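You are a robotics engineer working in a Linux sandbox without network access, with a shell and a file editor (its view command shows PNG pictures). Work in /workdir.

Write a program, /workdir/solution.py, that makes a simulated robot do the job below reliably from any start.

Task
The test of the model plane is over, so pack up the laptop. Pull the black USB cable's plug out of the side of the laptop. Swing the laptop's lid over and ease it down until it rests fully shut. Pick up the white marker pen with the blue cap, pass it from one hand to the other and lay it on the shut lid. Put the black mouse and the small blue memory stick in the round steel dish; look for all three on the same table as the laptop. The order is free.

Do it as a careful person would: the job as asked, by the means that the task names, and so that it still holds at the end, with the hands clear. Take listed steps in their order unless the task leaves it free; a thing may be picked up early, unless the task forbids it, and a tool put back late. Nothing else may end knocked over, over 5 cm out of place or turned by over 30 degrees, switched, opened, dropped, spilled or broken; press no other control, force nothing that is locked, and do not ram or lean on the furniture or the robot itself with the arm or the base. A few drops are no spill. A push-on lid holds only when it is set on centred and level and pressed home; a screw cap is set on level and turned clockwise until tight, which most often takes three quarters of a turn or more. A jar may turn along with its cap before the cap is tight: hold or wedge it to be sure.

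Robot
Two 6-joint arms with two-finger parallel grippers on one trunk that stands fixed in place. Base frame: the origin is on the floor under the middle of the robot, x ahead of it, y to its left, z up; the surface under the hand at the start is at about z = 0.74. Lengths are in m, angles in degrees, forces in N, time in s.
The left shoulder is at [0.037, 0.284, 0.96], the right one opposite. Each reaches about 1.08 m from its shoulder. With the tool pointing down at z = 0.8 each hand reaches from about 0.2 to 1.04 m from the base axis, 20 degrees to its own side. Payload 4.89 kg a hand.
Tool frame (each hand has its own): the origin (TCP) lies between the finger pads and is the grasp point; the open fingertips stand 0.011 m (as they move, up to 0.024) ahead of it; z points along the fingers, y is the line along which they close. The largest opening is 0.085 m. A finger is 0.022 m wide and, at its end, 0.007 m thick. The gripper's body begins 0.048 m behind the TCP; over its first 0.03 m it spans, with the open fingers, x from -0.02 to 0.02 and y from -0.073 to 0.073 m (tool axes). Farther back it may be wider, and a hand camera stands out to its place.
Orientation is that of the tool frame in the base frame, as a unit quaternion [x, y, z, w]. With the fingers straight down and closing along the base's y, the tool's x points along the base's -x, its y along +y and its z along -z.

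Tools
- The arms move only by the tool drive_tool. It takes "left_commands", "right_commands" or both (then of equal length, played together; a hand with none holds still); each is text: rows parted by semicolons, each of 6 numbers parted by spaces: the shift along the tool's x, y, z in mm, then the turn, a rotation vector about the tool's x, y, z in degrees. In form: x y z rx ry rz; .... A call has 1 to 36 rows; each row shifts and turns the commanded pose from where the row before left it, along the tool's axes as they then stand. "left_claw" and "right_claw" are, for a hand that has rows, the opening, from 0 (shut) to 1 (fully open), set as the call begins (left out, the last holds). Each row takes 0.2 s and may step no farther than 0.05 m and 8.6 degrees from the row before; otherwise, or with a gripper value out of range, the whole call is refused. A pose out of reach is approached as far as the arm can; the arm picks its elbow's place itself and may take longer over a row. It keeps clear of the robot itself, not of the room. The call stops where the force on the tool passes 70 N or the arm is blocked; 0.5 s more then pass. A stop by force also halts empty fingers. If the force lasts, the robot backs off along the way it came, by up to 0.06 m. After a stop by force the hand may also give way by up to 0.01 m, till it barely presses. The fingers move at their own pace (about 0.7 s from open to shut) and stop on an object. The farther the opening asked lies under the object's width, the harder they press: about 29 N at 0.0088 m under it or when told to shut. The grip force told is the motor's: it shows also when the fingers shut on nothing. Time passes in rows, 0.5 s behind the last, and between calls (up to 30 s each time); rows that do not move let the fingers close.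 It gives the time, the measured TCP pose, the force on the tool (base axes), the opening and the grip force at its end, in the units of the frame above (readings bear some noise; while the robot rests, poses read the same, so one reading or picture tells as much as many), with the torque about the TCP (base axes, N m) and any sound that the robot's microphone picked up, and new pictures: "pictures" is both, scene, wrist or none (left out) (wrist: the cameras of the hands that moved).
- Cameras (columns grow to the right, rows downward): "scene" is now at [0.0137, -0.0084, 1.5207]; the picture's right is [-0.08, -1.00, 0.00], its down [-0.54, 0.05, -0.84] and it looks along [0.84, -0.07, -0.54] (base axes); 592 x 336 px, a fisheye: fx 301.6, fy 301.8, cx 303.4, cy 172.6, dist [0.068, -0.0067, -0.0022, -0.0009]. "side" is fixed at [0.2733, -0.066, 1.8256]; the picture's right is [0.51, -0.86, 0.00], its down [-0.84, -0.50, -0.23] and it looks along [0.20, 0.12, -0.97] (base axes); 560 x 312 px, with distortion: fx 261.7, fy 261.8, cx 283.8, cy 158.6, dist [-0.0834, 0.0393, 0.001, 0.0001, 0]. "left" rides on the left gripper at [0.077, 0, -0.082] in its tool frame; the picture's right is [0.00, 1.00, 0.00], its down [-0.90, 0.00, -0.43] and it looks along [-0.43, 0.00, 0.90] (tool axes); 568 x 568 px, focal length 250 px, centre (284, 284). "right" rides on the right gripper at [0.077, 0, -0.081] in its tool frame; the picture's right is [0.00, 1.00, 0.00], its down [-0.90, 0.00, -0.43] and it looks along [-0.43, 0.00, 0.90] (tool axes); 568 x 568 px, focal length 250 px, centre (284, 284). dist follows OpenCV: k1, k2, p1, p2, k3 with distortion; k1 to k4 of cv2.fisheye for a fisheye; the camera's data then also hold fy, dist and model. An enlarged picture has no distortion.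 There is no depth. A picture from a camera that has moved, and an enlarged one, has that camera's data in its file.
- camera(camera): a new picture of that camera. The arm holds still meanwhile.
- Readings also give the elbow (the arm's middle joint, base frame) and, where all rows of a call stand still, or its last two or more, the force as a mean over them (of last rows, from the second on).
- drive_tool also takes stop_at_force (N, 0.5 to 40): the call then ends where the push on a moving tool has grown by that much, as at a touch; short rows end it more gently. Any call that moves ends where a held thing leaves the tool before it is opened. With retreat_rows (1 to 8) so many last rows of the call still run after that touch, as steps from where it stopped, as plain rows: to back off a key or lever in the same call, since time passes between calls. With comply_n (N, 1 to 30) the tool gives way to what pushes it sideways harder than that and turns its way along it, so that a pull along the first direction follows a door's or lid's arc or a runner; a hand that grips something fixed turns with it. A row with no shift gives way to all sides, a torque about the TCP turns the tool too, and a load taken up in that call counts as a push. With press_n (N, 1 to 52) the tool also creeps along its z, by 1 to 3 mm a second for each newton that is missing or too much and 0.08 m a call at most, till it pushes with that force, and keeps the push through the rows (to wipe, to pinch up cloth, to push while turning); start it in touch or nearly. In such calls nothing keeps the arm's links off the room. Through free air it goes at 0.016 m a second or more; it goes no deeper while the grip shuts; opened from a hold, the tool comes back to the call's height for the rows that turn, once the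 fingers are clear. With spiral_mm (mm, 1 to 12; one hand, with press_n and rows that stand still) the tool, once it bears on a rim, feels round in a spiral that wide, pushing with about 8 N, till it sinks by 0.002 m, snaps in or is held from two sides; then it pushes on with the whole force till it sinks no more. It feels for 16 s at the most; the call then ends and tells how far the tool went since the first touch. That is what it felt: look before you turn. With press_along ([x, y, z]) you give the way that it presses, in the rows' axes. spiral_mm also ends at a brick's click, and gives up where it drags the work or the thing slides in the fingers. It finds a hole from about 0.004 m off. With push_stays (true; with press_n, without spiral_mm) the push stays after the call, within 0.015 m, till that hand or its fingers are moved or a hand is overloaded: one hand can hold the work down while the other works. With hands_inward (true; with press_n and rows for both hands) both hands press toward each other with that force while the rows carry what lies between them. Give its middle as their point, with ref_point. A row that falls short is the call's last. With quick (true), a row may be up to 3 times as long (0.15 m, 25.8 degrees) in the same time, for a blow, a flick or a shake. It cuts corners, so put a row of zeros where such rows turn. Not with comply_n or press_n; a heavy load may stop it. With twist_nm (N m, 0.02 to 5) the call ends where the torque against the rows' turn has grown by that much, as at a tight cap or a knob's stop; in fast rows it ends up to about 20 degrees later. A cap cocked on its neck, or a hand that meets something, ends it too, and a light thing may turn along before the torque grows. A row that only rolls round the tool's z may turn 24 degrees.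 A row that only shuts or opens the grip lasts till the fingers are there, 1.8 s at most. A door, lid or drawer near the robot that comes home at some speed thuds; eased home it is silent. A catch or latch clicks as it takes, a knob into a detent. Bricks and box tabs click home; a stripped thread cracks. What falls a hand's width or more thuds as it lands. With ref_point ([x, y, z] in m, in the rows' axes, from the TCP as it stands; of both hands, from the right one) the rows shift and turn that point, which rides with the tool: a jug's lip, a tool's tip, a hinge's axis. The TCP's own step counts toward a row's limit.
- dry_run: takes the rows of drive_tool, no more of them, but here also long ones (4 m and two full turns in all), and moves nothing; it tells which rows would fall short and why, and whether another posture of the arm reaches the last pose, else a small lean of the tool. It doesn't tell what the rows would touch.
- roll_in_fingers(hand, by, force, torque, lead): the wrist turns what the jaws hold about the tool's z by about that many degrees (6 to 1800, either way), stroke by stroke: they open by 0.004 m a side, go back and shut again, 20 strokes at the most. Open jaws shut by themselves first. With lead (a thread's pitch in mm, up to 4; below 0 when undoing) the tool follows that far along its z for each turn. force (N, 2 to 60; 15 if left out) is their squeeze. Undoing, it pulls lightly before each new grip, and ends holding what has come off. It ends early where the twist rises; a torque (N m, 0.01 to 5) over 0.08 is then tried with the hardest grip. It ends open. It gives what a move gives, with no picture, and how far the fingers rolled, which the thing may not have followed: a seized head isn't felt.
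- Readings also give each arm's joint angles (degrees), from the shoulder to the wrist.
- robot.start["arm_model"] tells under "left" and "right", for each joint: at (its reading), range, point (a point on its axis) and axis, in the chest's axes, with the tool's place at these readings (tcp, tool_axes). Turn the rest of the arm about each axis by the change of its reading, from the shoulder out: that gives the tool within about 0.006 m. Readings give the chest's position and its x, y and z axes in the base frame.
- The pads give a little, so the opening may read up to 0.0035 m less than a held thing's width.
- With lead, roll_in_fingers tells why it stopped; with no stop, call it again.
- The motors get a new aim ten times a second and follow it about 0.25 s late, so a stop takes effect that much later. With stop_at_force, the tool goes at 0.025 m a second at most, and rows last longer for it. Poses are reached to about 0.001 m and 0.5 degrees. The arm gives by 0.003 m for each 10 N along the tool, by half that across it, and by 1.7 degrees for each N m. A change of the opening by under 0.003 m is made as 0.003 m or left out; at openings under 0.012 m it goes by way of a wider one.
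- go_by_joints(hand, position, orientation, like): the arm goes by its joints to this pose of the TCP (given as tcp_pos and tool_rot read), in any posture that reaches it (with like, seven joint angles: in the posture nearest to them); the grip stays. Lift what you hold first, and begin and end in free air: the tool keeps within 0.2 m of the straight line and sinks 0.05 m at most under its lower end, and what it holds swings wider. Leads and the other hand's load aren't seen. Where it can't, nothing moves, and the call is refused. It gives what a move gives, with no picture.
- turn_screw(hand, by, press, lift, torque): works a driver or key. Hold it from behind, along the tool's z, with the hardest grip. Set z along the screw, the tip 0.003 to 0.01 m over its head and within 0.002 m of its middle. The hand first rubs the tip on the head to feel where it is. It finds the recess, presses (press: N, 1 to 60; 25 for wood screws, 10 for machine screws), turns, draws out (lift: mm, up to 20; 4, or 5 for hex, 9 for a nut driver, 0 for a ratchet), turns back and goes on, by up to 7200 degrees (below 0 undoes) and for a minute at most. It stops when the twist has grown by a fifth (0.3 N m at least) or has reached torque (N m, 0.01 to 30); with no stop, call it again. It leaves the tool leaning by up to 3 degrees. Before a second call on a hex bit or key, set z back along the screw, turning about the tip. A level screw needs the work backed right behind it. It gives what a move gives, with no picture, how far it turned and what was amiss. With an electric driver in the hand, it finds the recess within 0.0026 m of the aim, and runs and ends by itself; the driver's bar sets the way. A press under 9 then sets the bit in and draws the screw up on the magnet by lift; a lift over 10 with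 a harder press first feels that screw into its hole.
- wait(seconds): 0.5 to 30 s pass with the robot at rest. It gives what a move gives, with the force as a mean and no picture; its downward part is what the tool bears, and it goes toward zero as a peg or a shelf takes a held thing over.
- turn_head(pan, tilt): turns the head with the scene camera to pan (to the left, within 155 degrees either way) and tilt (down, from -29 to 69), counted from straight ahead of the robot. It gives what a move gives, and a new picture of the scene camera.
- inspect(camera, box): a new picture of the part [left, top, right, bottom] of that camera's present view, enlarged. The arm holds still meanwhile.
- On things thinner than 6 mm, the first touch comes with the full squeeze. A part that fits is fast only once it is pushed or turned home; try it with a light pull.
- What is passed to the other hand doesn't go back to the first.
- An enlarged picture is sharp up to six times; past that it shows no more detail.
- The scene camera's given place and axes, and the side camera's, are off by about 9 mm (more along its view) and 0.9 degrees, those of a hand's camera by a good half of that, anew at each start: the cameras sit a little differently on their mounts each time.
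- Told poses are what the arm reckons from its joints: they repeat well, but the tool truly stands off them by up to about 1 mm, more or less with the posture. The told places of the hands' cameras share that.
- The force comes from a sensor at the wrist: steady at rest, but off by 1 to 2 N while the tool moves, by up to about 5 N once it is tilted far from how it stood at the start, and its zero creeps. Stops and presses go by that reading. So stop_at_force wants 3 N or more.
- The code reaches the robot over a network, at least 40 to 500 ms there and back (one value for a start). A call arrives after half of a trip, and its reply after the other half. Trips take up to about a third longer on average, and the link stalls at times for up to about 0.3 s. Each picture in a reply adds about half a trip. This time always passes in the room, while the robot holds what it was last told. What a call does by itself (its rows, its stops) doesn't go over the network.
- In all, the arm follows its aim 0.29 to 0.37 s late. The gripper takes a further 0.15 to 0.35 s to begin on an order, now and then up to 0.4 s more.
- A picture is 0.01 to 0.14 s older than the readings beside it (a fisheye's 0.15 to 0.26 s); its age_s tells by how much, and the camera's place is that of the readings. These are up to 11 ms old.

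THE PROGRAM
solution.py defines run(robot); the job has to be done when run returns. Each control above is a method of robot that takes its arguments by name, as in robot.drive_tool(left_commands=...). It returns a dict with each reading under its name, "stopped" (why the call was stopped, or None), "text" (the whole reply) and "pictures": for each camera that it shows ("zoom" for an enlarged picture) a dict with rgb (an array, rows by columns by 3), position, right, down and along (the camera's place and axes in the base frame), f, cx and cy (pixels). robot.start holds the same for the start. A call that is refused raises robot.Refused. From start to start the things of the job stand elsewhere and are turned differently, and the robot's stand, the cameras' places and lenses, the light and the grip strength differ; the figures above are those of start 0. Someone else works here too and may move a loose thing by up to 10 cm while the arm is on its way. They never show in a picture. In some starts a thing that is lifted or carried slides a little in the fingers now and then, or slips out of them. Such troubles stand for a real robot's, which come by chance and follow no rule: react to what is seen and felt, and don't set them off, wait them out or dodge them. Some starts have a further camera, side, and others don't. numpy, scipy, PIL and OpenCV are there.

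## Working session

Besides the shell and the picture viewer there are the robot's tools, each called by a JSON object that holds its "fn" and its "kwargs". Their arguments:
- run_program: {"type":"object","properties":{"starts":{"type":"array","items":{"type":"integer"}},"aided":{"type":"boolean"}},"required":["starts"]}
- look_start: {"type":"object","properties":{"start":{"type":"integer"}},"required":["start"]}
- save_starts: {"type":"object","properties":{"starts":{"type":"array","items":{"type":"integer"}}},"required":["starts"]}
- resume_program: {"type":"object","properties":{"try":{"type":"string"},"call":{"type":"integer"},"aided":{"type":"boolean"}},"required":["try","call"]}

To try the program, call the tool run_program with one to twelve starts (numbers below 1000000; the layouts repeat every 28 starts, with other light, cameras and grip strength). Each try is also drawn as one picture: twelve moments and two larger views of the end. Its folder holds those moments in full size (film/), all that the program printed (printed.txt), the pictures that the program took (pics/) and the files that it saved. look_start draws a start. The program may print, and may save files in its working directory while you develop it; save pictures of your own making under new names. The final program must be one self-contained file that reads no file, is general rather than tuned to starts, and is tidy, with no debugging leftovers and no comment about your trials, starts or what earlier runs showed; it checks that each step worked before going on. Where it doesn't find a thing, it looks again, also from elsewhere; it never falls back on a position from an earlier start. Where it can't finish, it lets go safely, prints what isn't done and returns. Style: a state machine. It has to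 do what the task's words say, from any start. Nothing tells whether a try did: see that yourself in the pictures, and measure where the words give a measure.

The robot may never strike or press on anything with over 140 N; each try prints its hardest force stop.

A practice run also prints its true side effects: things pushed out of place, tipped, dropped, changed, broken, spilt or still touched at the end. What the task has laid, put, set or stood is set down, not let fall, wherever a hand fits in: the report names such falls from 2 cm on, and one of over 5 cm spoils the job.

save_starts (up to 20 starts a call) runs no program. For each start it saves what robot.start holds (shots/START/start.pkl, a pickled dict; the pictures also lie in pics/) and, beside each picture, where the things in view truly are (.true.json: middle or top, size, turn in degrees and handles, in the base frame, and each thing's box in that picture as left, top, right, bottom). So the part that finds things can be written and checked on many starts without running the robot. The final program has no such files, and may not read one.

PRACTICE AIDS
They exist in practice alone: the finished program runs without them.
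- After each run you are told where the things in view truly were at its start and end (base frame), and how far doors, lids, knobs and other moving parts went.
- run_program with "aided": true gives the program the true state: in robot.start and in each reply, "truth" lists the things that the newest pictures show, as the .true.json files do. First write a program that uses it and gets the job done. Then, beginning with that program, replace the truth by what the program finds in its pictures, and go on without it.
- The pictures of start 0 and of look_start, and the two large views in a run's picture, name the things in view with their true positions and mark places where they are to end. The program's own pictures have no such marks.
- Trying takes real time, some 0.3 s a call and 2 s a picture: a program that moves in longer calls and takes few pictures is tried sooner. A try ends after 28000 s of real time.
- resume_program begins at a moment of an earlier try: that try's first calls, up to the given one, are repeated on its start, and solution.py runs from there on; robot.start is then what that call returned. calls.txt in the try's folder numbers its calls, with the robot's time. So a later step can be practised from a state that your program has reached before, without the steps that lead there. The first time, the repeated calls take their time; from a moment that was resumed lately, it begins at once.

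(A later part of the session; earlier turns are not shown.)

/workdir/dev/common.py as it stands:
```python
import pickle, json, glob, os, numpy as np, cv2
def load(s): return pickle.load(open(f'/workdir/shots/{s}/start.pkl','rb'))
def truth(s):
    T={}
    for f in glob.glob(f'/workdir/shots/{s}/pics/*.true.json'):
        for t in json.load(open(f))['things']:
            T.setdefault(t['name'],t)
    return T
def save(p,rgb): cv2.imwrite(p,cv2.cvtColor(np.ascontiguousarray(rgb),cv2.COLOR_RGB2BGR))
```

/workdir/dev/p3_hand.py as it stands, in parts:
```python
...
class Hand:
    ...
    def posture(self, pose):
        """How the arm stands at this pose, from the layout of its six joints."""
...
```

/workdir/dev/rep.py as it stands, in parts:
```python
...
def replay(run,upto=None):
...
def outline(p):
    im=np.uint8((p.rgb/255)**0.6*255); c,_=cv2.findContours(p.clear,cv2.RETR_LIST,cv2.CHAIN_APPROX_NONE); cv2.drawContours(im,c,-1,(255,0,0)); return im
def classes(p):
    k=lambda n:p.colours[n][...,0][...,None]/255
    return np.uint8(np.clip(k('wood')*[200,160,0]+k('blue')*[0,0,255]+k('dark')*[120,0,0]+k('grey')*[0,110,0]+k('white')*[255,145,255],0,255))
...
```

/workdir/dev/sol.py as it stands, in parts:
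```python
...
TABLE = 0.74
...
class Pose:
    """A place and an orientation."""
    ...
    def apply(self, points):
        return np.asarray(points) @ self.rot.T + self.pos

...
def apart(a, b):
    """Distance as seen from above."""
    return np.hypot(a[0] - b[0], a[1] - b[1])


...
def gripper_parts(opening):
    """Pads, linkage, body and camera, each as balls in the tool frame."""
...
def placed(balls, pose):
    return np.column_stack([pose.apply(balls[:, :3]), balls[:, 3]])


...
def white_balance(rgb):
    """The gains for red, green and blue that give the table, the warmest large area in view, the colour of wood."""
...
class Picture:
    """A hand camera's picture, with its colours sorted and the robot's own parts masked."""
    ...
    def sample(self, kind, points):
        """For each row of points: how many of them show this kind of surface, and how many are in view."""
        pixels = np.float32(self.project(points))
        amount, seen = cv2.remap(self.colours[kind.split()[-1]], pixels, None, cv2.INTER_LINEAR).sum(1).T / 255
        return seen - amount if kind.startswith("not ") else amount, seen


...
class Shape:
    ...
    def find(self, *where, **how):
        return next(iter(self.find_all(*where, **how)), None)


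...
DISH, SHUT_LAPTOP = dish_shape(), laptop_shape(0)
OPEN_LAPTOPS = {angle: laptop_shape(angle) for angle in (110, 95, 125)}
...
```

```bash
cd /workdir/dev && cat p3_hand.py rep.py; cat n.sh; cat devtail.py
```

```text
# ---------------------------------------------------------------- the things and the ways to hold them

class Thing:
    """Something to be picked up: its looks, its length, width and height, and the grips for it, the best first."""

    def __init__(self, name, shape, size, play, alongs, pitches, rolls=(0,)):
        self.name, self.shape, self.size = name, shape, size
        self.grips = []
        for along, pitch, roll in itertools.product(alongs, pitches, rolls):
            opening = size[1] + 2 * play * (0.7 if abs(roll) > STEEP_ROLL else 1)
            dislike = 4 * abs(abs(along) - abs(alongs[0])) + 0.004 * abs(pitch - pitches[0]) + 0.01 * abs(roll)
            self.grips.append(Grip(self, along, pitch, roll, opening, dislike))
        radius = size[1] / 2
        self.balls = np.array([(x, 0, radius, radius) for x in np.linspace(-1, 1, 13) * (size[0] / 2 - radius)])


class Grip(namedtuple("Grip", "thing along pitch roll opening dislike")):
    """Fingers closing across a thing's width, at a place along it."""

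    def seen_from(self, flip):
        """The grip at the same place on the thing, for a frame that is turned by a half turn or not at all."""
        return self._replace(along=self.along * flip.rot[0, 0])

    def approach(self):
        return tool_axes(0, 0, self.roll)[:, 2]

    def pose(self):
        """The tool in the thing's frame: just clear of the support or, if steeply rolled, with one finger on it."""
        _, width, height = self.thing.size
        rot = tool_axes(0, self.pitch, self.roll)
        sag = 0.011 * abs(rot[2, 0]) + (width / 2 + 0.007) * abs(rot[2, 1])
        clearance = -0.0015 if abs(self.roll) > STEEP_ROLL else 0.0015
        depth = (clearance + sag - height / 2) / self.approach()[2]
        tips = self.approach() * depth + [self.along + 0.0125 * np.sin(np.radians(self.pitch)), 0, height / 2]
        return Pose(tips - rot[:, 2] * tip_lead(width), rot)

    def lead_in(self, frame):
        """The last two poses on the way to the thing in this frame: just above its top, and round it."""
        goal = frame @ self.pose()
        return goal.shifted(-max(self.thing.size[2] + 0.006, 0.02) * frame.rot @ self.approach()), goal

    def load_balls(self, tool):
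        return placed(self.thing.balls, tool @ self.pose().inverse())


STICK = Thing("memory stick", stick_shape(), size=(0.058, 0.018, 0.009), play=0.007,
              alongs=(0, -0.008, 0.008), pitches=(-35, -45, -20, 0), rolls=(0, -10, 10))
MOUSE = Thing("mouse", mouse_shape(), size=(0.094, 0.057, 0.035), play=0.009,
              alongs=(-0.007,), pitches=(-35, -45, -20, 0))
PLUG = Thing("plug", plug_shape(), size=(PLUG_LENGTH, 0.016, 0.012), play=0.007,
             alongs=(-0.005, -0.007), pitches=(0,))
MARKER = Thing("marker", marker_shape(), size=(0.135, 0.018, 0.018), play=0.007,
               alongs=(0.025, -0.025, 0.012, -0.012, 0, 0.04, -0.04), pitches=(0, -15, 15, -30, 30),
               rolls=(0, -10, 10, -16, 16, -22, 22))

Load = namedtuple("Load", "grip origin")        # how a thing is held, and a tool pose at which it may be put back
Posture = namedtuple("Posture", "stretch base_turn twist wrist")


# ---------------------------------------------------------------- an arm with its gripper and camera

class Hand:
    ROWS_PER_CALL, TURN_PER_ROW = 36, 7.5
    LEAST_STRETCH, MOST_STRETCH, MOST_TWIST = 0.22, 0.812, 170

    def __init__(self, robot, name, readings):
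        self.robot, self.name, self.readings = robot, name, readings
        self.side = 1 if name == "left" else -1
        self.shoulder = np.array([0.06, 0.42 * self.side, 0.96])
        self.rest = Pose([0.45, 0.58 * self.side, 1.12], tool_axes())
        self.gains = white_balance(robot.start["pictures"][name]["rgb"])
        self.aim = self.pose
        self.other = self.mount = self.load = None

    @property
    def pose(self):
        rot = Rotation.from_quat(self.readings[self.name + "_tool_rot"]).as_matrix()
        return Pose(self.readings[self.name + "_tcp_pos"], rot)

    @property
    def opening(self):
        return self.readings[self.name + "_gripper_width"]

    def holds(self, thing):
        return 0.4 * thing.size[1] < self.opening < thing.size[1] + 0.006

    # Reach

    def posture(self, pose):
        """How the arm stands at this pose, from the layout of its six joints."""
        wrist = pose.pos - 0.242 * pose.rot[:, 2]
        out = wrist - self.shoulder
        base_turn = bearing(out) + self.side * np.degrees(np.arcsin(0.134 / max(np.hypot(*out[:2]), 0.134)))
        across = heading(base_turn + 90)
        link = unit(np.cross(pose.rot[:, 2], across))
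        joints = np.array([wrist, wrist - 0.1 * link, wrist - 0.1 * link + self.side * 0.134 * across])
        return Posture(np.linalg.norm(joints[2] - self.shoulder), base_turn, bearing(-link @ pose.rot),
                       np.column_stack([joints, np.full(3, 0.055)]))

    def overreach(self, pose, spare=0.0):
        """By how much the pose is out of reach, with this much to spare; 0 if it is not."""
        stretch, _, twist, _ = self.posture(pose)
        return max(stretch + spare - self.MOST_STRETCH, self.LEAST_STRETCH - stretch,
                   (abs(twist) - self.MOST_TWIST) / 200, 0)

    def within_reach(self, pose):
        inward = heading(bearing(self.shoulder - pose.pos))
        for _ in range(60):
            if self.posture(pose).stretch < self.MOST_STRETCH:
                break
            pose = pose.shifted(0.01 * inward)
        return pose

    def parts(self, pose, opening):
        return [placed(balls, pose) for balls in gripper_parts(round(opening, 3))] + [self.posture(pose).wrist]

    # Moves

    def lean_and_yaw(self, pose):
        """An orientation as a swing after a yaw; the yaw is counted the way round that the last joint can go."""
        lean = swing(pose.rot[:, 2])
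        yaw = bearing((rotation(-lean) @ pose.rot @ POINTING_DOWN)[:, 0])
        posture = self.posture(pose)
        return np.append(lean, yaw + 360 * round((posture.base_turn + posture.twist - yaw) / 360))

    def way(self, start, goal, step):
        """Poses from the start to the goal, none farther from the last than a row may go."""
        first, last = self.lean_and_yaw(start), self.lean_and_yaw(goal)
        angle = np.hypot(1.15 * (last[3] - first[3]), np.degrees(np.linalg.norm(last[:3] - first[:3])))
        count = int(np.ceil(max(1, np.linalg.norm(goal.pos - start.pos) / step, angle / self.TURN_PER_ROW)))
        between = zip(np.linspace(start.pos, goal.pos, count + 1), np.linspace(first, last, count + 1))
        return [Pose(pos, rotation(turns[:3]) @ tool_axes(turns[3])) for pos, turns in between][1:]

    def drive(self, goals, step=0.04, opening=None, **options):
        """Play the rows that lead through the goals. Gives the reason if they were stopped."""
        poses = [self.aim]
        for goal in goals:
            poses += self.way(poses[-1], goal, step)
        shifts = [before.inverse() @ after for before, after in zip(poses, poses[1:])]
        rows = [" ".join(f"{value:.3f}" for value in (*1000 * shift.pos, *np.degrees(shift.rotation_vector())))
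                for shift in shifts]
        if opening is not None:
            options[self.name + "_claw"] = min(opening / FULL_OPENING, 1.0)
        for first in range(0, len(rows), self.ROWS_PER_CALL):
            options[self.name + "_commands"] = ";".join(rows[first:first + self.ROWS_PER_CALL])
            self.readings.update(self.robot.drive_tool(**options))
            if self.readings["stopped"]:
                break
        miss = poses[-1].inverse() @ self.pose
        if self.readings["stopped"] or np.linalg.norm(miss.pos) > 0.004:
            self.aim = self.pose
        else:
            self.aim = poses[-1] @ Pose(0.2 * miss.pos, rotation(0.2 * miss.rotation_vector()))
        if self.load and not self.holds(self.load.grip.thing):
            raise Setback(f"the {self.load.grip.thing.name} slipped out of the {self.name} hand")
        return self.readings["stopped"]

    def move(self, *goals, step=0.04, opening=None, tolerance=0.004):
        """Go through free air."""
        for _ in range(2):
            stopped = self.drive(goals, step, opening)
            if stopped:
                raise Setback(f"the {self.name} hand was stopped: {stopped}")
            if np.linalg.norm(self.pose.pos - goals[-1].pos) < tolerance:
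                return
            goals = goals[-1:]
        raise Setback(f"the {self.name} hand fell short of its goal")

    def feel(self, *goals, force=4):
        """Go slowly, up to the first touch."""
        self.drive(goals, 0.003, stop_at_force=force)

    def close_in(self, goal):
        """Go slowly to a place among other things."""
        self.feel(goal)
        if np.linalg.norm(self.pose.pos - goal.pos) > 0.005:
            raise Setback(f"the {self.name} hand met something on its way in")

    def set_opening(self, opening):
        self.readings.update(self.robot.drive_tool(**{self.name + "_commands": "0 0 0 0 0 0",
                                                      self.name + "_claw": min(opening / FULL_OPENING, 1.0)}))

    def travel(self, goal, opening=None, tolerance=0.004):
        """Go to the goal by way of the free air above everything."""
        height = max(FREE_HEIGHT, goal.pos[2])
        if self.aim.pos[2] < FREE_HEIGHT - 0.03:
            self.move(self.within_reach(self.aim.at_height(FREE_HEIGHT)), tolerance=0.03)
        self.move(self.within_reach(goal.at_height(height)), goal, opening=opening, tolerance=tolerance)

    def park(self):
        if np.linalg.norm(self.aim.pos - self.rest.pos) > 0.02:
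            self.travel(self.rest, FULL_OPENING, 0.02)

    def let_go(self, away=UP):
        """Open the fingers a little and draw them off."""
        width = self.load.grip.thing.size[1] - 0.001 if self.load else 0
        self.load = None
        self.set_opening(max(self.opening, width) + 0.009)
        self.move(self.aim.shifted(0.05 * away), step=0.01, tolerance=0.02)

    # Looks

    def look(self):
        data = self.robot.camera(camera=self.name)["pictures"][self.name]
        in_the_way = self.parts(self.pose, self.opening)[:2] + self.other.parts(self.other.pose, self.other.opening)
        return Picture(data, self.gains, self.mount, np.vstack(in_the_way))

    def viewpoint(self, target, offset, yaw):
        """A pose in reach, with the camera near this offset from the target, that shows it above the fingers."""
        camera = np.array([target[0], target[1], TABLE]) + offset
        for _ in range(60):
            ahead, left, up = unit([target[0], target[1], TABLE] - camera) @ turn(UP, yaw)
            rot = tool_axes(yaw, np.degrees(np.arcsin(ahead)) - 8, np.degrees(np.arctan2(left, -up)))
            pose = Pose(camera - rot @ CAMERA, rot)
            if self.posture(pose).stretch < self.MOST_STRETCH - 0.01:
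                break
            camera = camera + 0.01 * heading(bearing(self.shoulder - camera))
        return pose.at_height(max(pose.pos[2], FREE_HEIGHT - 0.01))

    def look_at(self, target, offset=(-0.06, 0, 0.4), yaw=0):
        self.other.park()
        self.travel(self.viewpoint(target, offset, yaw), FULL_OPENING, 0.06)
        return self.look()

    def survey(self, target):
        """A ring of pictures round the target. The first ring, and a picture from higher up, calibrate the camera."""
        overview = self.look_at(target, (0, 0, 0.47)) if self.mount is None else None
        pictures = [self.look_at(target, (*0.01 * np.array(spot), 0.33), yaw) for spot, yaw in (
            ((0, -11), 80), ((8, -8), 60), ((-8, -8), 40), ((-11, 0), 20), ((0, 0), 0), ((11, 0), -20),
            ((-8, 8), -40), ((8, 8), -60), ((0, 11), -80))]
        if overview:
            self.mount = calibrate([overview] + pictures)
        return pictures
from common import *
import sys,time
if os.environ.get('OWN'):
    import types
    sol=types.ModuleType('sol'); sys.modules['sol']=sol
    exec(open(glob.glob(f'/workdir/runs/{sys.argv[1]}*/solution.py')[0]).read(),sol.__dict__)
from sol import *
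def getlog(run):
    L=pickle.load(open(glob.glob(f'/workdir/runs/{run}*/log.pkl')[0],'rb'))
    for n,k,r in L[1:]:
        for p in r['pictures'].values(): p['rgb']=cv2.imdecode(p['rgb'],1)
    return L
class Done(BaseException): pass
class Fake:
    class Refused(Exception): pass
    def __init__(s,L,upto=None): s.L=L; s.i=0; s.start=L[0][2]; s.upto=upto or len(L)-1
    def __getattr__(s,name):
        def call(**k):
            if s.i>=s.upto: raise Done
            s.i+=1; n,_,r=s.L[s.i]
            assert n==name,(s.i,n,name)
            return r
        return call
def replay(run,upto=None):
    f=Fake(getlog(run),upto); job=Job(f); pics={}
    look=Hand.look
    def spy(h): p=look(h); pics[f.i]=p; return p
    Hand.look=spy
    try: job.run()
    except Done: pass
    finally: Hand.look=look
    return job,pics
def outline(p):
    im=np.uint8((p.rgb/255)**0.6*255); c,_=cv2.findContours(p.clear,cv2.RETR_LIST,cv2.CHAIN_APPROX_NONE); cv2.drawContours(im,c,-1,(255,0,0)); return im
def classes(p):
    k=lambda n:p.colours[n][...,0][...,None]/255
    return np.uint8(np.clip(k('wood')*[200,160,0]+k('blue')*[0,0,255]+k('dark')*[120,0,0]+k('grey')*[0,110,0]+k('white')*[255,145,255],0,255))
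def show(H): return cv2.applyColorMap(np.uint8(np.clip((H-0.74)/0.16,0,1)*255),cv2.COLORMAP_TURBO)[...,::-1]
def overlay(p,shape,pose,k=3,half=110,frame=BASE):
    im=cv2.resize(outline(p),None,fx=k,fy=k,interpolation=cv2.INTER_CUBIC)
    for (kind,w,pts),c in zip(shape.parts,[(0,255,0),(0,255,255),(255,0,0),(255,255,0),(255,0,255),(0,0,255)]):
        for q in p.project(frame.apply(pose.apply(pts))): cv2.circle(im,(int(q[0]*k+k/2),int(q[1]*k+k/2)),1,c,-1)
    c=p.project(frame.apply(pose.pos)).clip(half,568-half).astype(int)
    return im[(c[1]-half)*k:(c[1]+half)*k,(c[0]-half)*k:(c[0]+half)*k]
#!/bin/bash
# notes of a run, brief
grep -v "^   [0-9]* [lr] .*w0.08[45][0-9]  $" /workdir/runs/$1*/notes.txt | grep -v "^choose\|laptop \[" | sed 's/stopped in row \([0-9]*\) ([a-z]* hand): the force on the tool changed.*/touch/' | cut -c1-190


# ---- dev only
import pickle, time, traceback
class Spy:
    def __init__(s, robot): s.r=robot; s.start=robot.start; s.Refused=robot.Refused; s.log=[('start',{},robot.start)]; s.notes=[]
    def __getattr__(s, name):
        def call(**k):
            rep=getattr(s.r,name)(**k); keep=dict(rep)
            keep['pictures']={c:{**p,'rgb':cv2.imencode('.png',p['rgb'])[1]} for c,p in (rep.get('pictures') or {}).items()}
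            s.log.append((name,k,keep))
            heard=[l for l in rep['text'].split('\n') if 'heard' in l]
            if heard: s.notes.append('   %d %s'%(len(s.log)-1,heard))
            if name=='drive_tool':
                h='left' if 'left_commands' in k else 'right'
                s.notes.append('   %d %s t%.0f p%s F%s w%.4f %s %s'%(len(s.log)-1,h[0],rep['t'],rep[h+'_tcp_pos'],rep[h+'_ft_force'],rep[h+'_gripper_width'],'G' if 'stop_at_force' in k else '',(rep['stopped'] or '')[:160]))
            return rep
        return call
def run(robot):
    spy=Spy(robot); job=Job(spy); line=[]
    def wrap(name):
        f=getattr(job,name)
        def g():
            spy.notes.append('%s call %d'%(name,len(spy.log)-1))
            try: return f()
            except Setback as e: spy.notes.append('  SETBACK %s'%e); raise
            finally:
                if name in('search','survey') and job.seen: spy.notes.append('  seen %s %s %.0f s%.2f'%(job.chore.name,np.round(job.seen.pos,4),job.seen.yaw,job.seen.score))
                if name=='grasp' and job.hand.load: spy.notes.append('  grip %s'%(job.hand.load.grip[1:],))
                if name in('verify','stow','scout_dish'): spy.notes.append('  laptop %s %.1f s%.2f dish %s'%(np.round(job.laptop.pos,4),job.laptop.yaw,job.laptop.score,job.dish and np.round(job.dish.pos,4)))
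        setattr(job,name,g)
    for st in State:
        if st is not State.DONE: wrap(st.name.lower())
    import sys
    orf=Shape.refine
    def refine(sh,pics,place,*a):
        r=orf(sh,pics,place,*a)
        if sys._getframe(1).f_code.co_name=='close_look':
            spy.notes.append('  close look %s d%s yaw%.1f s%.2f/%.2f'%(job.chore.name,np.round(1000*job.seen.inverse().apply(r.pos)[:2],1),r.yaw-job.seen.yaw,r.score,job.seen.score))
        return r
    Shape.refine=refine
    try: job.run()
    finally:
        pickle.dump(spy.log,open('log.pkl','wb')); open('notes.txt','w').write('\n'.join(spy.notes)+'\n')
```

View /workdir/runs/016_start190/pics/015_left.png

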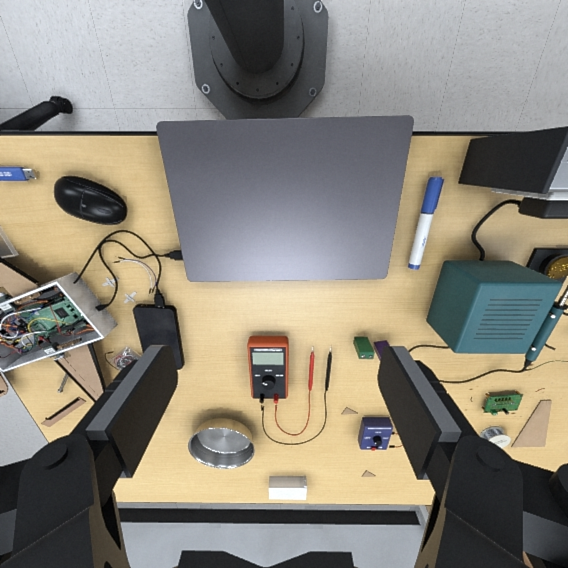

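```bash
cd /workdir/dev && cat > t30.py <<'E'
from rep import *
job,pics=replay(sys.argv[1],int(sys.argv[2]))
p=pics[int(sys.argv[2])]
print(job.left.gains,job.right.gains, job.laptop.pos, job.laptop.yaw)
s=SHUT_LAPTOP.find([p],job.laptop.pos,0.15,leniency=0.5)
print(s.pos,s.yaw,s.score)
for kind,w,pts in SHUT_LAPTOP.parts:
    a,n=p.sample(kind,s.apply(pts)[None]); print(kind,w,a/n)
for xy in [(280,130),(180,140),(280,200),(280,260),(330,310),(100,60)]:
    print(xy,cv2.blur(p.rgb,(5,5))[xy[1],xy[0]], (cv2.blur(p.rgb,(5,5))[xy[1],xy[0]]+5)*job.left.gains)
save('v/a.png',np.hstack([outline(p),classes(p)]))
E
python3 t30.py 016_start190 11
```

```text
Traceback (most recent call last):
  File "/workdir/dev/t30.py", line 3, in <module>
    p=pics[int(sys.argv[2])]
      ~~~~^^^^^^^^^^^^^^^^^^
KeyError: 11
```

View /workdir/dev/v/a.png

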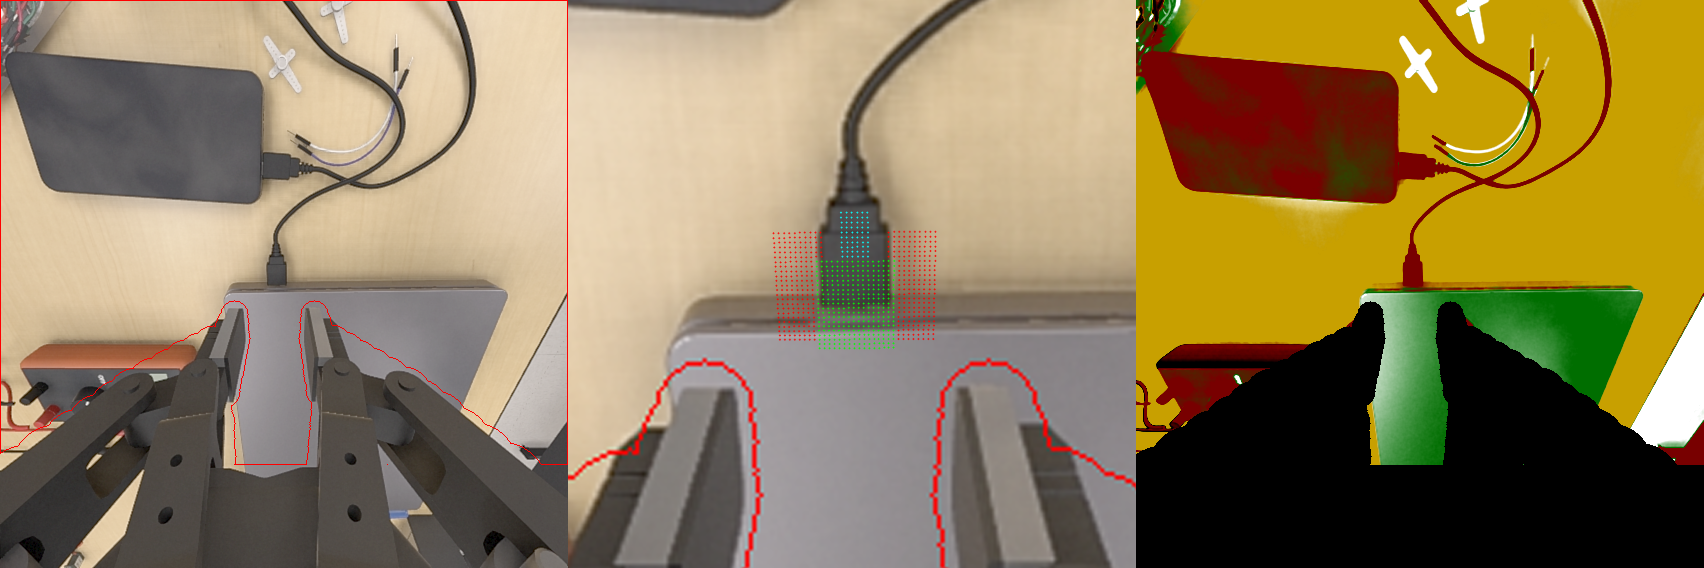

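```bash
cd /workdir/dev && python3 t30.py 016_start190 12
```

```text
VERIFY: the pictures do not confirm the chore 'shut the lid'
[1.093707  1.0567551 1.       ] [1.0594265 1.0550805 1.       ] [0.39253125 0.08753125 0.74      ] 1.9781982729793626
[0.39953125 0.0934375  0.74      ] 1.2264203083732366 0.7770610128291201
grey 1 [1.]
grey 1.5 [0.99737999]
not grey 1.2 [0.678338]
not grey 0.3 [0.14055328]
(280, 130) [ 95  97 106] [109.3707  107.78902 111.     ]
(180, 140) [ 92  93 101] [106.08958 103.562   106.     ]
(280, 200) [129 131 145] [146.55673 143.71869 150.     ]
(280, 260) [192 196 214] [215.46027 212.40778 219.     ]
(330, 310) [241 221 178] [269.0519  238.82664 183.     ]
(100, 60) [199 204 209] [223.11623 220.86182 214.     ]
```

View /workdir/dev/v/a.png

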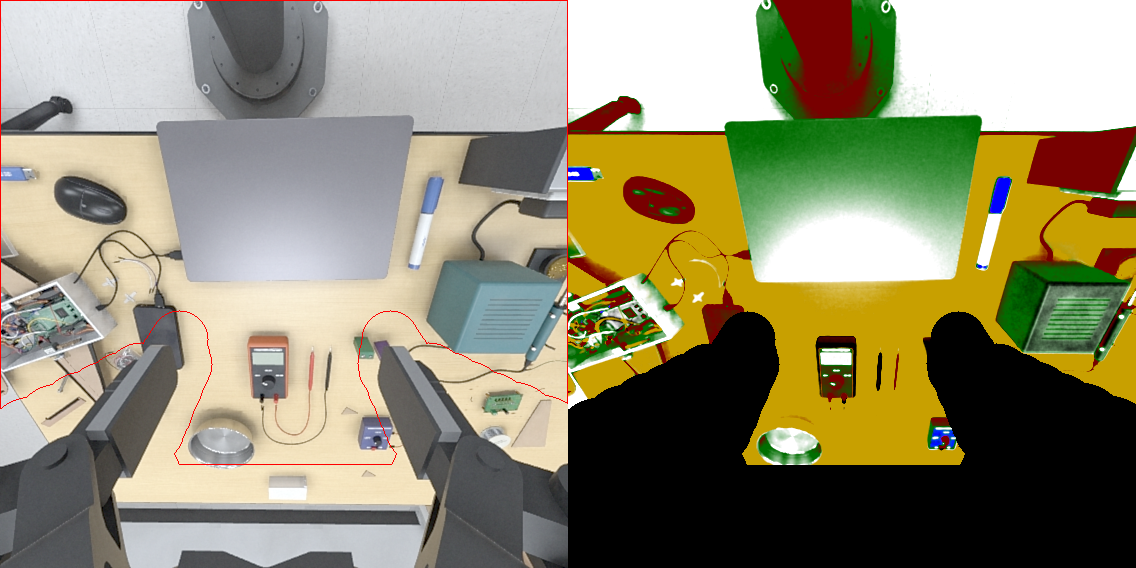

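```bash
cd /workdir/dev && cat common.py | head -30; cat > t31.py <<'E'
from rep import *
import re
for d in sorted(glob.glob('/workdir/runs/01[0-6]_start*')):
    if not os.path.exists(d+'/log.pkl'): continue
    L=pickle.load(open(d+'/log.pkl','rb'))
    cams=[(i,k['camera'],r) for i,(n,k,r) in enumerate(L) if n=='camera'][:2]
    out=[]
    for i,c,r in cams:
        data=dict(r['pictures'][c]); data['rgb']=cv2.imdecode(data['rgb'],1)
        g=white_balance(L[0][2]['pictures'][c]['rgb'])
        pose=Pose(r[c+'_tcp_pos'],Rotation.from_quat(r[c+'_tool_rot']).as_matrix())
        p=Picture(data,g,None,np.vstack([placed(b,pose) for b in gripper_parts(0.085)[:2]]))
        s=SHUT_LAPTOP.find([p],(0.5,0.1),0.25,leniency=0.5)
        o=OPEN_LAPTOPS[110].find([p],(0.5,0.1),0.25,leniency=0.4)
        s3=SHUT_LAPTOP.find([p],(0.5,0.1),0.25,levels=(TABLE-0.012,TABLE,TABLE+0.012),leniency=0.5)
        out.append('shut %.2f (%.2f %.3f) open %.2f'%(s.score if s else 0,s3.score if s3 else 0,s3.pos[2] if s3 else 0,o.score if o else 0))
    print(d[-12:],' | '.join(out),flush=True)
E
timeout 550 python3 t31.py
```

```text
import pickle, json, glob, os, numpy as np, cv2
def load(s): return pickle.load(open(f'/workdir/shots/{s}/start.pkl','rb'))
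def truth(s):
    T={}
    for f in glob.glob(f'/workdir/shots/{s}/pics/*.true.json'):
        for t in json.load(open(f))['things']:
            T.setdefault(t['name'],t)
    return T
def save(p,rgb): cv2.imwrite(p,cv2.cvtColor(np.ascontiguousarray(rgb),cv2.COLOR_RGB2BGR))Traceback (most recent call last):
  File "/workdir/dev/t31.py", line 11, in <module>
    pose=Pose(r[c+'_tcp_pos'],Rotation.from_quat(r[c+'_tool_rot']).as_matrix())
              ~^^^^^^^^^^^^^^
KeyError: 'left_tcp_pos'
```

```bash
cd /workdir/dev && ./n.sh 016_start189 | sed -n '/^lift/,$p' | tail -60; cat ../runs/016_start189/printed.txt | cut -c1-400
```

```text
survey call 157
  seen marker [0.471  0.3486 0.74  ] 180 s0.93
grasp call 177
   178 l t371 p[0.4418, 0.358, 0.9642] F[-0.3, -0.1, 1.0] w0.0320  
   179 l t373 p[0.4373, 0.357, 0.8346] F[-0.2, -0.2, 1.3] w0.0320  
  close look marker d[0.9 0. ] yaw0.2 s0.66/0.93
   181 l t377 p[0.4364, 0.3571, 0.7944] F[0.1, -0.8, 1.8] w0.0320 G 
  close look marker d[ 4.7 -0.3] yaw0.2 s0.81/0.93
   183 l t380 p[0.4354, 0.3528, 0.7705] F[-0.4, 0.3, 1.3] w0.0320 G 
   184 l t382 p[0.4353, 0.353, 0.7707] F[-0.7, 0.6, 1.5] w0.0200  
  grip (np.float64(0.04), 30, 10, 0.032, 0.28)
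lift call 184
   185 l t383 p[0.4356, 0.3532, 0.7824] F[0.4, -0.9, 0.5] w0.0200  
   186 l t392 p[0.4707, 0.2327, 0.8135] F[0.1, -0.7, 1.1] w0.0200  
   187 l t397 p[0.4932, 0.1539, 0.8138] F[-0.7, -0.7, 0.3] w0.0196  
hand_over call 187
   188 l t404 p[0.5561, 0.1652, 0.8373] F[0.1, -1.0, -0.5] w0.0196  stopped in row 32 (left hand): the arm was blocked (forearm on something outside); the commanded pose is now the measured 
  SETBACK the left hand was stopped: stopped in row 32 (left hand): the arm was blocked (forearm on something outside); the commanded pose is now the measured one
recover call 188
   189 l t406 p[0.5562, 0.1651, 0.8375] F[0.0, -0.7, -0.7] w0.0196  
   190 l t412 p[0.4366, 0.3525, 0.8319] F[-0.4, -0.6, 1.0] w0.0196  
   191 l t418 p[0.4374, 0.3521, 0.7706] F[0.2, -0.3, 2.9] w0.0196 G touch
   192 l t419 p[0.4373, 0.3521, 0.7706] F[-0.1, -0.2, 2.0] w0.0283  
   193 l t421 p[0.4371, 0.352, 0.8206] F[0.4, 0.2, 1.0] w0.0283  
   194 l t423 p[0.4373, 0.3521, 0.8206] F[0.3, 0.4, 1.0] w0.0375  
   195 l t425 p[0.4501, 0.3548, 0.8688] F[0.5, -0.1, 0.4] w0.0375  
   196 l t426 p[0.4508, 0.3551, 0.9598] F[-0.1, -0.3, 1.0] w0.0375  
search call 197
  seen marker [0.4724 0.3478 0.74  ] 180 s0.88
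survey call 199
  seen marker [0.4729 0.3475 0.74  ] 180 s0.93
grasp call 217
   218 l t477 p[0.4545, 0.3561, 0.964] F[0.4, -0.4, 0.6] w0.0324  
   219 l t480 p[0.4507, 0.3554, 0.8337] F[-0.1, -0.9, 0.7] w0.0324  
  close look marker d[ 0.6 -0.3] yaw0.0 s0.94/0.93
   221 l t483 p[0.4504, 0.3551, 0.7946] F[0.3, -0.3, 0.8] w0.0324 G 
  close look marker d[ 1.3 -0.3] yaw0.0 s0.94/0.93
   223 l t486 p[0.4503, 0.3517, 0.7707] F[0.4, -0.6, 1.1] w0.0324 G 
   224 l t488 p[0.4503, 0.3518, 0.7708] F[0.4, -0.5, 1.0] w0.0196  
  grip (np.float64(0.025), 15, 10, 0.032, 0.16)
lift call 224
   225 l t490 p[0.4503, 0.3518, 0.7825] F[0.2, -0.1, 0.0] w0.0196  
   226 l t498 p[0.4839, 0.232, 0.8239] F[0.3, 0.1, 1.0] w0.0196  
   227 l t503 p[0.5053, 0.1546, 0.8247] F[-0.2, 0.2, 0.8] w0.0196  
hand_over call 227
   228 l t510 p[0.5486, 0.1665, 0.8238] F[0.0, -0.3, -0.6] w0.0196  
   231 r t517 p[0.4909, 0.1175, 0.8423] F[4.4, 1.9, 3.5] w0.0400  
   232 r t520 p[0.4904, 0.139, 0.8211] F[4.6, 1.6, 3.3] w0.0400 G 
   233 r t522 p[0.4904, 0.1388, 0.8208] F[4.6, 0.6, 3.2] w0.0168  
   234 l t523 p[0.5486, 0.1666, 0.8241] F[0.1, -0.4, -0.3] w0.0283  
   235 l t525 p[0.5357, 0.2003, 0.8578] F[0.0, -1.0, -0.5] w0.0283  
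   236 l t527 p[0.5358, 0.2005, 0.9609] F[-0.6, -0.4, 0.0] w0.0283  
lay call 237
   238 r t532 p[0.491, 0.1537, 0.814] F[0.4, 0.1, 0.0] w0.0168  
   239 r t536 p[0.491, 0.1537, 0.7887] F[0.7, 0.2, 0.2] w0.0168 G touch
   240 r t537 p[0.4911, 0.1537, 0.7887] F[0.8, 0.4, 0.2] w0.0265  
   241 r t539 p[0.491, 0.1537, 0.8383] F[0.7, 0.2, -0.3] w0.0265  
verify call 241
   242 r t541 p[0.4916, 0.1543, 0.9607] F[0.9, 0.4, 0.0] w0.0265  
review call 244
HAND_OVER: the left hand was stopped: stopped in row 32 (left hand): the arm was blocked (forearm on something outside); the commanded pose is now the measured one
The laptop is packed up.
```

```bash
cd /workdir/dev && sed -i "s/    pose=Pose(r\[c+'_tcp_pos'\].*/    q=[x[2] for x in L[:i] if c+'_tcp_pos' in x[2]][-1]; pose=Pose(q[c+'_tcp_pos'],Rotation.from_quat(q[c+'_tool_rot']).as_matrix())/" t31.py && sed -i 's/^    for i,c,r in cams:/    for i,c,r in cams:/' t31.py && python3 - <<'E'
s=open('t31.py').read()
s=s.replace("        pose=Pose(r[c+'_tcp_pos'],Rotation.from_quat(r[c+'_tool_rot']).as_matrix())","        q=[x[2] for x in L[:i] if c+'_tcp_pos' in x[2]][-1]; pose=Pose(q[c+'_tcp_pos'],Rotation.from_quat(q[c+'_tool_rot']).as_matrix())")
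open('t31.py','w').write(s)
E
timeout 550 python3 t31.py
```

```text
010_start109 shut 0.93 (0.93 0.728) open 0.89 | shut 0.95 (0.95 0.740) open 0.49
010_start110 shut 0.80 (0.90 0.728) open 0.86 | shut 0.86 (0.97 0.728) open 0.51
010_start112 shut 0.84 (0.92 0.728) open 0.88 | shut 0.93 (0.93 0.740) open 0.53
010_start113 shut 0.87 (0.93 0.728) open 0.90 | shut 0.97 (0.97 0.740) open 0.50
010_start115 shut 0.83 (0.86 0.728) open 0.84 | shut 0.89 (0.89 0.740) open 0.51
010_start130 shut 0.88 (0.95 0.728) open 0.89 | shut 0.94 (0.94 0.740) open 0.52
010_start132 shut 0.91 (0.92 0.728) open 0.91 | shut 0.95 (0.95 0.740) open 0.48
010_start136 shut 0.87 (0.95 0.728) open 0.87 | shut 0.96 (0.96 0.740) open 0.51
011_start144 shut 0.89 (0.94 0.728) open 0.91 | shut 0.96 (0.96 0.740) open 0.50
011_start147 shut 0.85 (0.94 0.728) open 0.89 | shut 0.91 (0.91 0.740) open 0.50
011_start151 shut 0.84 (0.94 0.728) open 0.86 | shut 0.93 (0.92 0.728) open 0.46
011_start152 shut 0.85 (0.94 0.728) open 0.90 | shut 0.93 (0.90 0.728) open 0.49
011_start153 shut 0.89 (0.92 0.728) open 0.92 | shut 0.97 (0.97 0.740) open 0.51
011_start154 shut 0.86 (0.94 0.728) open 0.87 | shut 0.94 (0.92 0.728) open 0.50
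011_start158 shut 0.86 (0.94 0.728) open 0.89 | shut 0.93 (0.93 0.740) open 0.52
012_start170 shut 0.90 (0.94 0.728) open 0.88 | shut 0.97 (0.97 0.740) open 0.53
012_start173 shut 0.86 (0.93 0.728) open 0.89 | shut 0.94 (0.94 0.740) open 0.51
012_start174 shut 0.76 (0.86 0.728) open 0.81 | shut 0.80 (0.92 0.728) open 0.52
012_start177 shut 0.91 (0.93 0.728) open 0.91 | shut 0.97 (0.97 0.740) open 0.51
012_start183 shut 0.91 (0.94 0.728) open 0.90 | shut 0.96 (0.96 0.740) open 0.51
012_start184 shut 0.86 (0.95 0.728) open 0.89 | shut 0.96 (0.96 0.740) open 0.50
013_start161 shut 0.92 (0.90 0.728) open 0.90 | shut 0.93 (0.93 0.740) open 0.55
013_start162 shut 0.78 (0.84 0.728) open 0.79 | shut 0.81 (0.86 0.728) open 0.47
013_start163 shut 0.83 (0.90 0.728) open 0.85 | shut 0.88 (0.88 0.740) open 0.48
013_start167 shut 0.84 (0.93 0.728) open 0.88 | shut 0.91 (0.93 0.728) open 0.51
013_start177 shut 0.91 (0.93 0.728) open 0.91 | shut 0.97 (0.97 0.740) open 0.51
013_start185 shut 0.88 (0.88 0.740) open 0.91 | shut 0.95 (0.95 0.740) open 0.52
013_start187 shut 0.77 (0.77 0.740) open 0.80 | shut 0.84 (0.84 0.740) open 0.49
014_start169 shut 0.83 (0.93 0.728) open 0.87 | shut 0.92 (0.92 0.740) open 0.50
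014_start171 shut 0.80 (0.87 0.728) open 0.80 | shut 0.84 (0.84 0.740) open 0.49
014_start172 shut 0.87 (0.93 0.728) open 0.91 | shut 0.95 (0.89 0.728) open 0.52
014_start176 shut 0.91 (0.91 0.740) open 0.91 | shut 0.97 (0.97 0.740) open 0.51
014_start195 shut 0.87 (0.92 0.728) open 0.91 | shut 0.97 (0.88 0.728) open 0.53
014_start204 shut 0.84 (0.92 0.728) open 0.89 | shut 0.94 (0.94 0.740) open 0.52
014_start205 shut 0.82 (0.92 0.728) open 0.84 | shut 0.87 (0.96 0.728) open 0.51
015_start175 shut 0.86 (0.94 0.728) open 0.90 | shut 0.94 (0.93 0.728) open 0.53
015_start178 shut 0.77 (0.77 0.740) open 0.77 | shut 0.82 (0.90 0.728) open 0.51
015_start179 shut 0.83 (0.93 0.728) open 0.89 | shut 0.92 (0.92 0.728) open 0.48
015_start180 shut 0.86 (0.94 0.728) open 0.89 | shut 0.95 (0.95 0.740) open 0.49
015_start181 shut 0.88 (0.93 0.728) open 0.92 | shut 0.95 (0.90 0.728) open 0.50
015_start182 shut 0.80 (0.90 0.728) open 0.83 | shut 0.87 (0.97 0.728) open 0.50
015_start186 shut 0.90 (0.91 0.728) open 0.91 | shut 0.96 (0.96 0.740) open 0.52
016_start180 shut 0.86 (0.94 0.728) open 0.89 | shut 0.95 (0.95 0.740) open 0.49
016_start188 shut 0.80 (0.90 0.728) open 0.86 | shut 0.88 (0.96 0.728) open 0.48
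016_start189 shut 0.93 (0.93 0.740) open 0.76 | shut 0.95 (0.91 0.752) open 0.55
016_start190 shut 0.86 (0.86 0.740) open 0.81 | shut 0.78 (0.87 0.752) open 0.44
016_start192 shut 0.82 (0.92 0.728) open 0.83 | shut 0.88 (0.97 0.728) open 0.51
016_start193 shut 0.84 (0.93 0.728) open 0.89 | shut 0.92 (0.94 0.728) open 0.52
016_start194 shut 0.92 (0.92 0.740) open 0.91 | shut 0.94 (0.92 0.752) open 0.51
```

```bash
cd /workdir/dev && cat > t32.py <<'E'
from rep import *
L=pickle.load(open('/workdir/runs/016_start189/log.pkl','rb'))
for i in (187,188,227,228):
    r=L[i][2]; print(i,r['left_joint angles'],r['left_elbow'],r['left_tcp_pos'],r['left_tool_rot'])
print(L[188][2]['text'])
print(L[0][2]['arm_model']['left'])
E
python3 t32.py; ls ../runs/016_start189/film; grep -n "" ../runs/016_start189/calls.txt | sed -n 185,195p | cut -c1-200
```

```text
187 [9.6, 29.0, 0.0, 103.2, 103.6, 76.6, -175.3] [0.262, 0.379, 1.332] [0.4932, 0.1539, 0.8138] [0.963, -0.012, -0.258, 0.081]
188 [-2.9, 29.0, 0.0, 137.6, 198.0, 52.9, 5.2] [0.266, 0.4239, 1.3321] [0.5561, 0.1652, 0.8373] [0.02, 0.917, -0.311, 0.25]
227 [9.9, 22.5, 0.0, 111.9, 120.8, 77.8, -173.1] [0.2189, 0.3849, 1.3529] [0.5053, 0.1546, 0.8247] [0.987, -0.013, -0.132, 0.087]
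228 [-6.3, 27.7, 0.0, 134.5, 177.2, 44.8, 6.2] [0.2569, 0.4348, 1.3359] [0.5486, 0.1665, 0.8238] [-0.05, 0.916, -0.38, 0.12]
t: 404.5
left_tcp_pos: [0.5561, 0.1652, 0.8373]
left_tool_rot: [0.02, 0.917, -0.311, 0.25]
left_ft_force: [0.1, -1.0, -0.5]
left_ft_torque: [0.15, 0.03, 0.06]
left_gripper_width: 0.0196
left_grip_force: 30.9
left_joint angles: [-2.9, 29.0, 0.0, 137.6, 198.0, 52.9, 5.2]
left_elbow: [0.266, 0.4239, 1.3321]
right_tcp_pos: [0.4494, -0.5794, 1.1201]
right_tool_rot: [0.0, 1.0, -0.003, -0.001]
right_ft_force: [0.9, 0.2, 0.3]
right_ft_torque: [-0.02, 0.11, -0.01]
right_gripper_width: 0.0851
right_grip_force: 0.2
right_joint angles: [-40.6, -12.7, 0.0, 104.5, 92.0, 90.3, -40.7]
right_elbow: [-0.0059, -0.354, 1.375]
left joints allow a turn about the tool's z of: [180.0, -170.0]
the left forearm leant on something, up to 39 N
chest position: [-0.0001, -0.0001, 0.9599]
chest axes: [[1.0, 0.0, 0.0], [0.0, 1.0, 0.0001], [0.0, -0.0001, 1.0]]
head pan, tilt: [31.1, 51.5]
hardest press of base, trunk or arm so far: 34 N
stops so far: 1
stopped in row 32 (left hand): the arm was blocked (forearm on something outside); the commanded pose is now the measured one
{'at': [7.47, -1.94, 0.0, 85.15, 83.17, 90.0, 7.49], 'range': [[-170.0, 170.0], [-95.0, 112.0], [0.0, 0.0], [2.0, 164.0], [-66.0, 273.0], [-170.0, 170.0], [-175.0, 175.0]], 'point': [[0.06, 0.42, 0.0], [0.0421, 0.2832, 0.0], [0.0421, 0.2832, 0.0], [0.0448, 0.4149, 0.4248], [0.4307, 0.3643, 0.4711], [0.4142, 0.2384, 0.4711], [0.5133, 0.2254, 0.3711]], 'axis': [[0.0, 0.0, -1.0], [0.13, 0.9915, 0.0], [0.0, 0.0, 0.0], [0.13, 0.9915, 0.0], [-0.13, -0.9915, 0.0], [0.9915, -0.13, -0.0006], [0.0006, 0.0, 1.0]], 'slides': [False, False, False, False, False, False, False], 'tcp': [0.5132, 0.2254, 0.229], 'tool_axes': [[-1.0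, -0.0003, 0.0006], [-0.0003, 1.0, 0.0], [-0.0006, 0.0, -1.0]]}
00_0s.png
01_25s.png
02_44s.png
03_86s.png
04_125s.png
05_155s.png
06_201s.png
07_238s.png
08_307s.png
09_392s.png
10_477s.png
11_567s.png
185:185 383.4 s drive_tool
186:186 391.6 s drive_tool
187:187 396.8 s drive_tool
188:188 404.5 s drive_tool
189:189 405.6 s drive_tool
190:190 412.4 s drive_tool
191:191 417.7 s drive_tool
192:192 419.1 s drive_tool
193:193 421.2 s drive_tool
194:194 422.6 s drive_tool
195:195 424.7 s drive_tool
```

View /workdir/runs/016_start189/film.png

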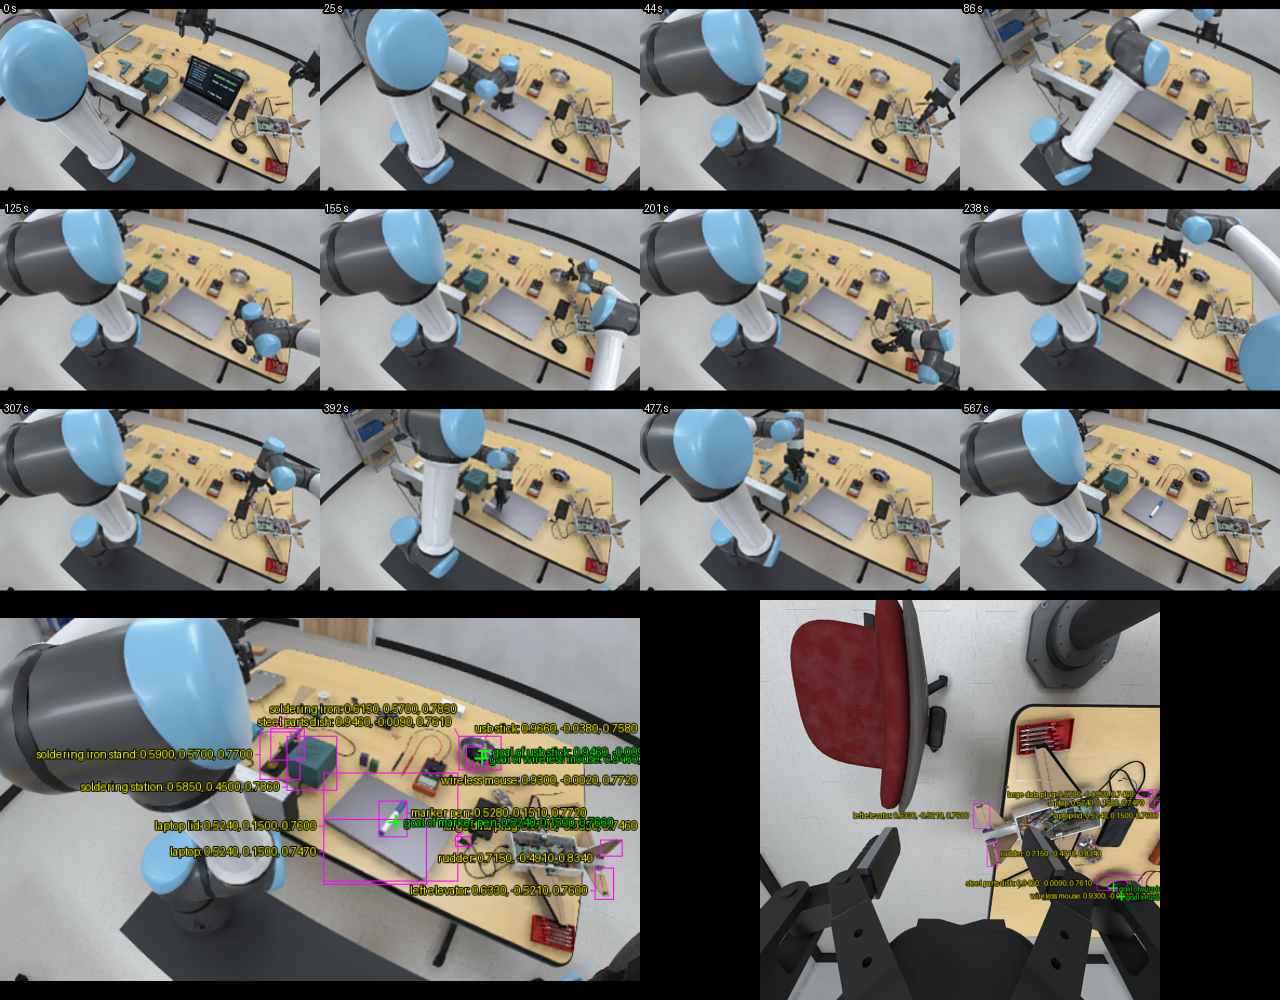

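```bash
cd /workdir/dev && cat > t33.py <<'E'
from rep import *
import re
T=truth(21) if os.path.exists('/workdir/shots/21') else truth(0)
for k,t in T.items():
    if t.get('size') and (t.get('middle') or t.get('top') or [0,0,0])[2]+t['size'][2]/2>0.80: print(k,{a:b for a,b in t.items() if a not in('name','box')})
class R: start={'pictures':{}}
for d in sorted(glob.glob('/workdir/runs/01[3-6]_start*')):
    if not os.path.exists(d+'/log.pkl'): continue
    L=pickle.load(open(d+'/log.pkl','rb'))
    states=[(int(m.group(2)),m.group(1)) for m in re.finditer(r'^(\w+) call (\d+)',open(d+'/notes.txt').read(),re.M)]
    class R: start=L[0][2]
    H={n:Hand(R,n,dict(L[0][2])) for n in('left','right')}
    low={}
    for i,(n,k,r) in enumerate(L):
        if n!='drive_tool': continue
        h='left' if 'left_commands' in k else 'right'
        pose=Pose(r[h+'_tcp_pos'],Rotation.from_quat(r[h+'_tool_rot']).as_matrix())
        w=H[h].posture(pose).wrist
        st=[s for c,s in states if c<i][-1]+h[0]
        j=w[:,2].argmin() if w[0,2]<w[2,2] else 2
        if w[j,2]-0.058<low.get(st,(0.935,))[0]: low[st]=(w[j,2]-0.058,w[j,:2],apart(w[j],pose.pos))
    print(d[-12:],' '.join('%s %.3f(%.2f,%.2f|%.2f)'%(s,v[0],*v[1],v[2]) for s,v in low.items()))
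E
python3 t33.py | cut -c1-330
```

```text
Traceback (most recent call last):
  File "/workdir/dev/t33.py", line 5, in <module>
    if t.get('size') and (t.get('middle') or t.get('top') or [0,0,0])[2]+t['size'][2]/2>0.80: print(k,{a:b for a,b in t.items() if a not in('name','box')})
                                                                         ~~~~~~~~~^^^
IndexError: list index out of range
```

```bash
cd /workdir/dev && python3 - <<'E'
s=open('t33.py').read()
a=s.index("    if t.get('size')"); b=s.index('\n',a)
s=s[:a]+"    if (t.get('middle') or t.get('top'))[2]>0.78: print(k,{a:b for a,b in t.items() if a not in('name','box')})"+s[b:]
open('t33.py','w').write(s)
E
python3 t33.py | cut -c1-330
```

```text
Traceback (most recent call last):
  File "/workdir/dev/t33.py", line 5, in <module>
    if (t.get('middle') or t.get('top'))[2]>0.78: print(k,{a:b for a,b in t.items() if a not in('name','box')})
       ~~~~~~~~~~~~~~~~~~~~~~~~~~~~~~~~~^^^
TypeError: 'NoneType' object is not subscriptable
```

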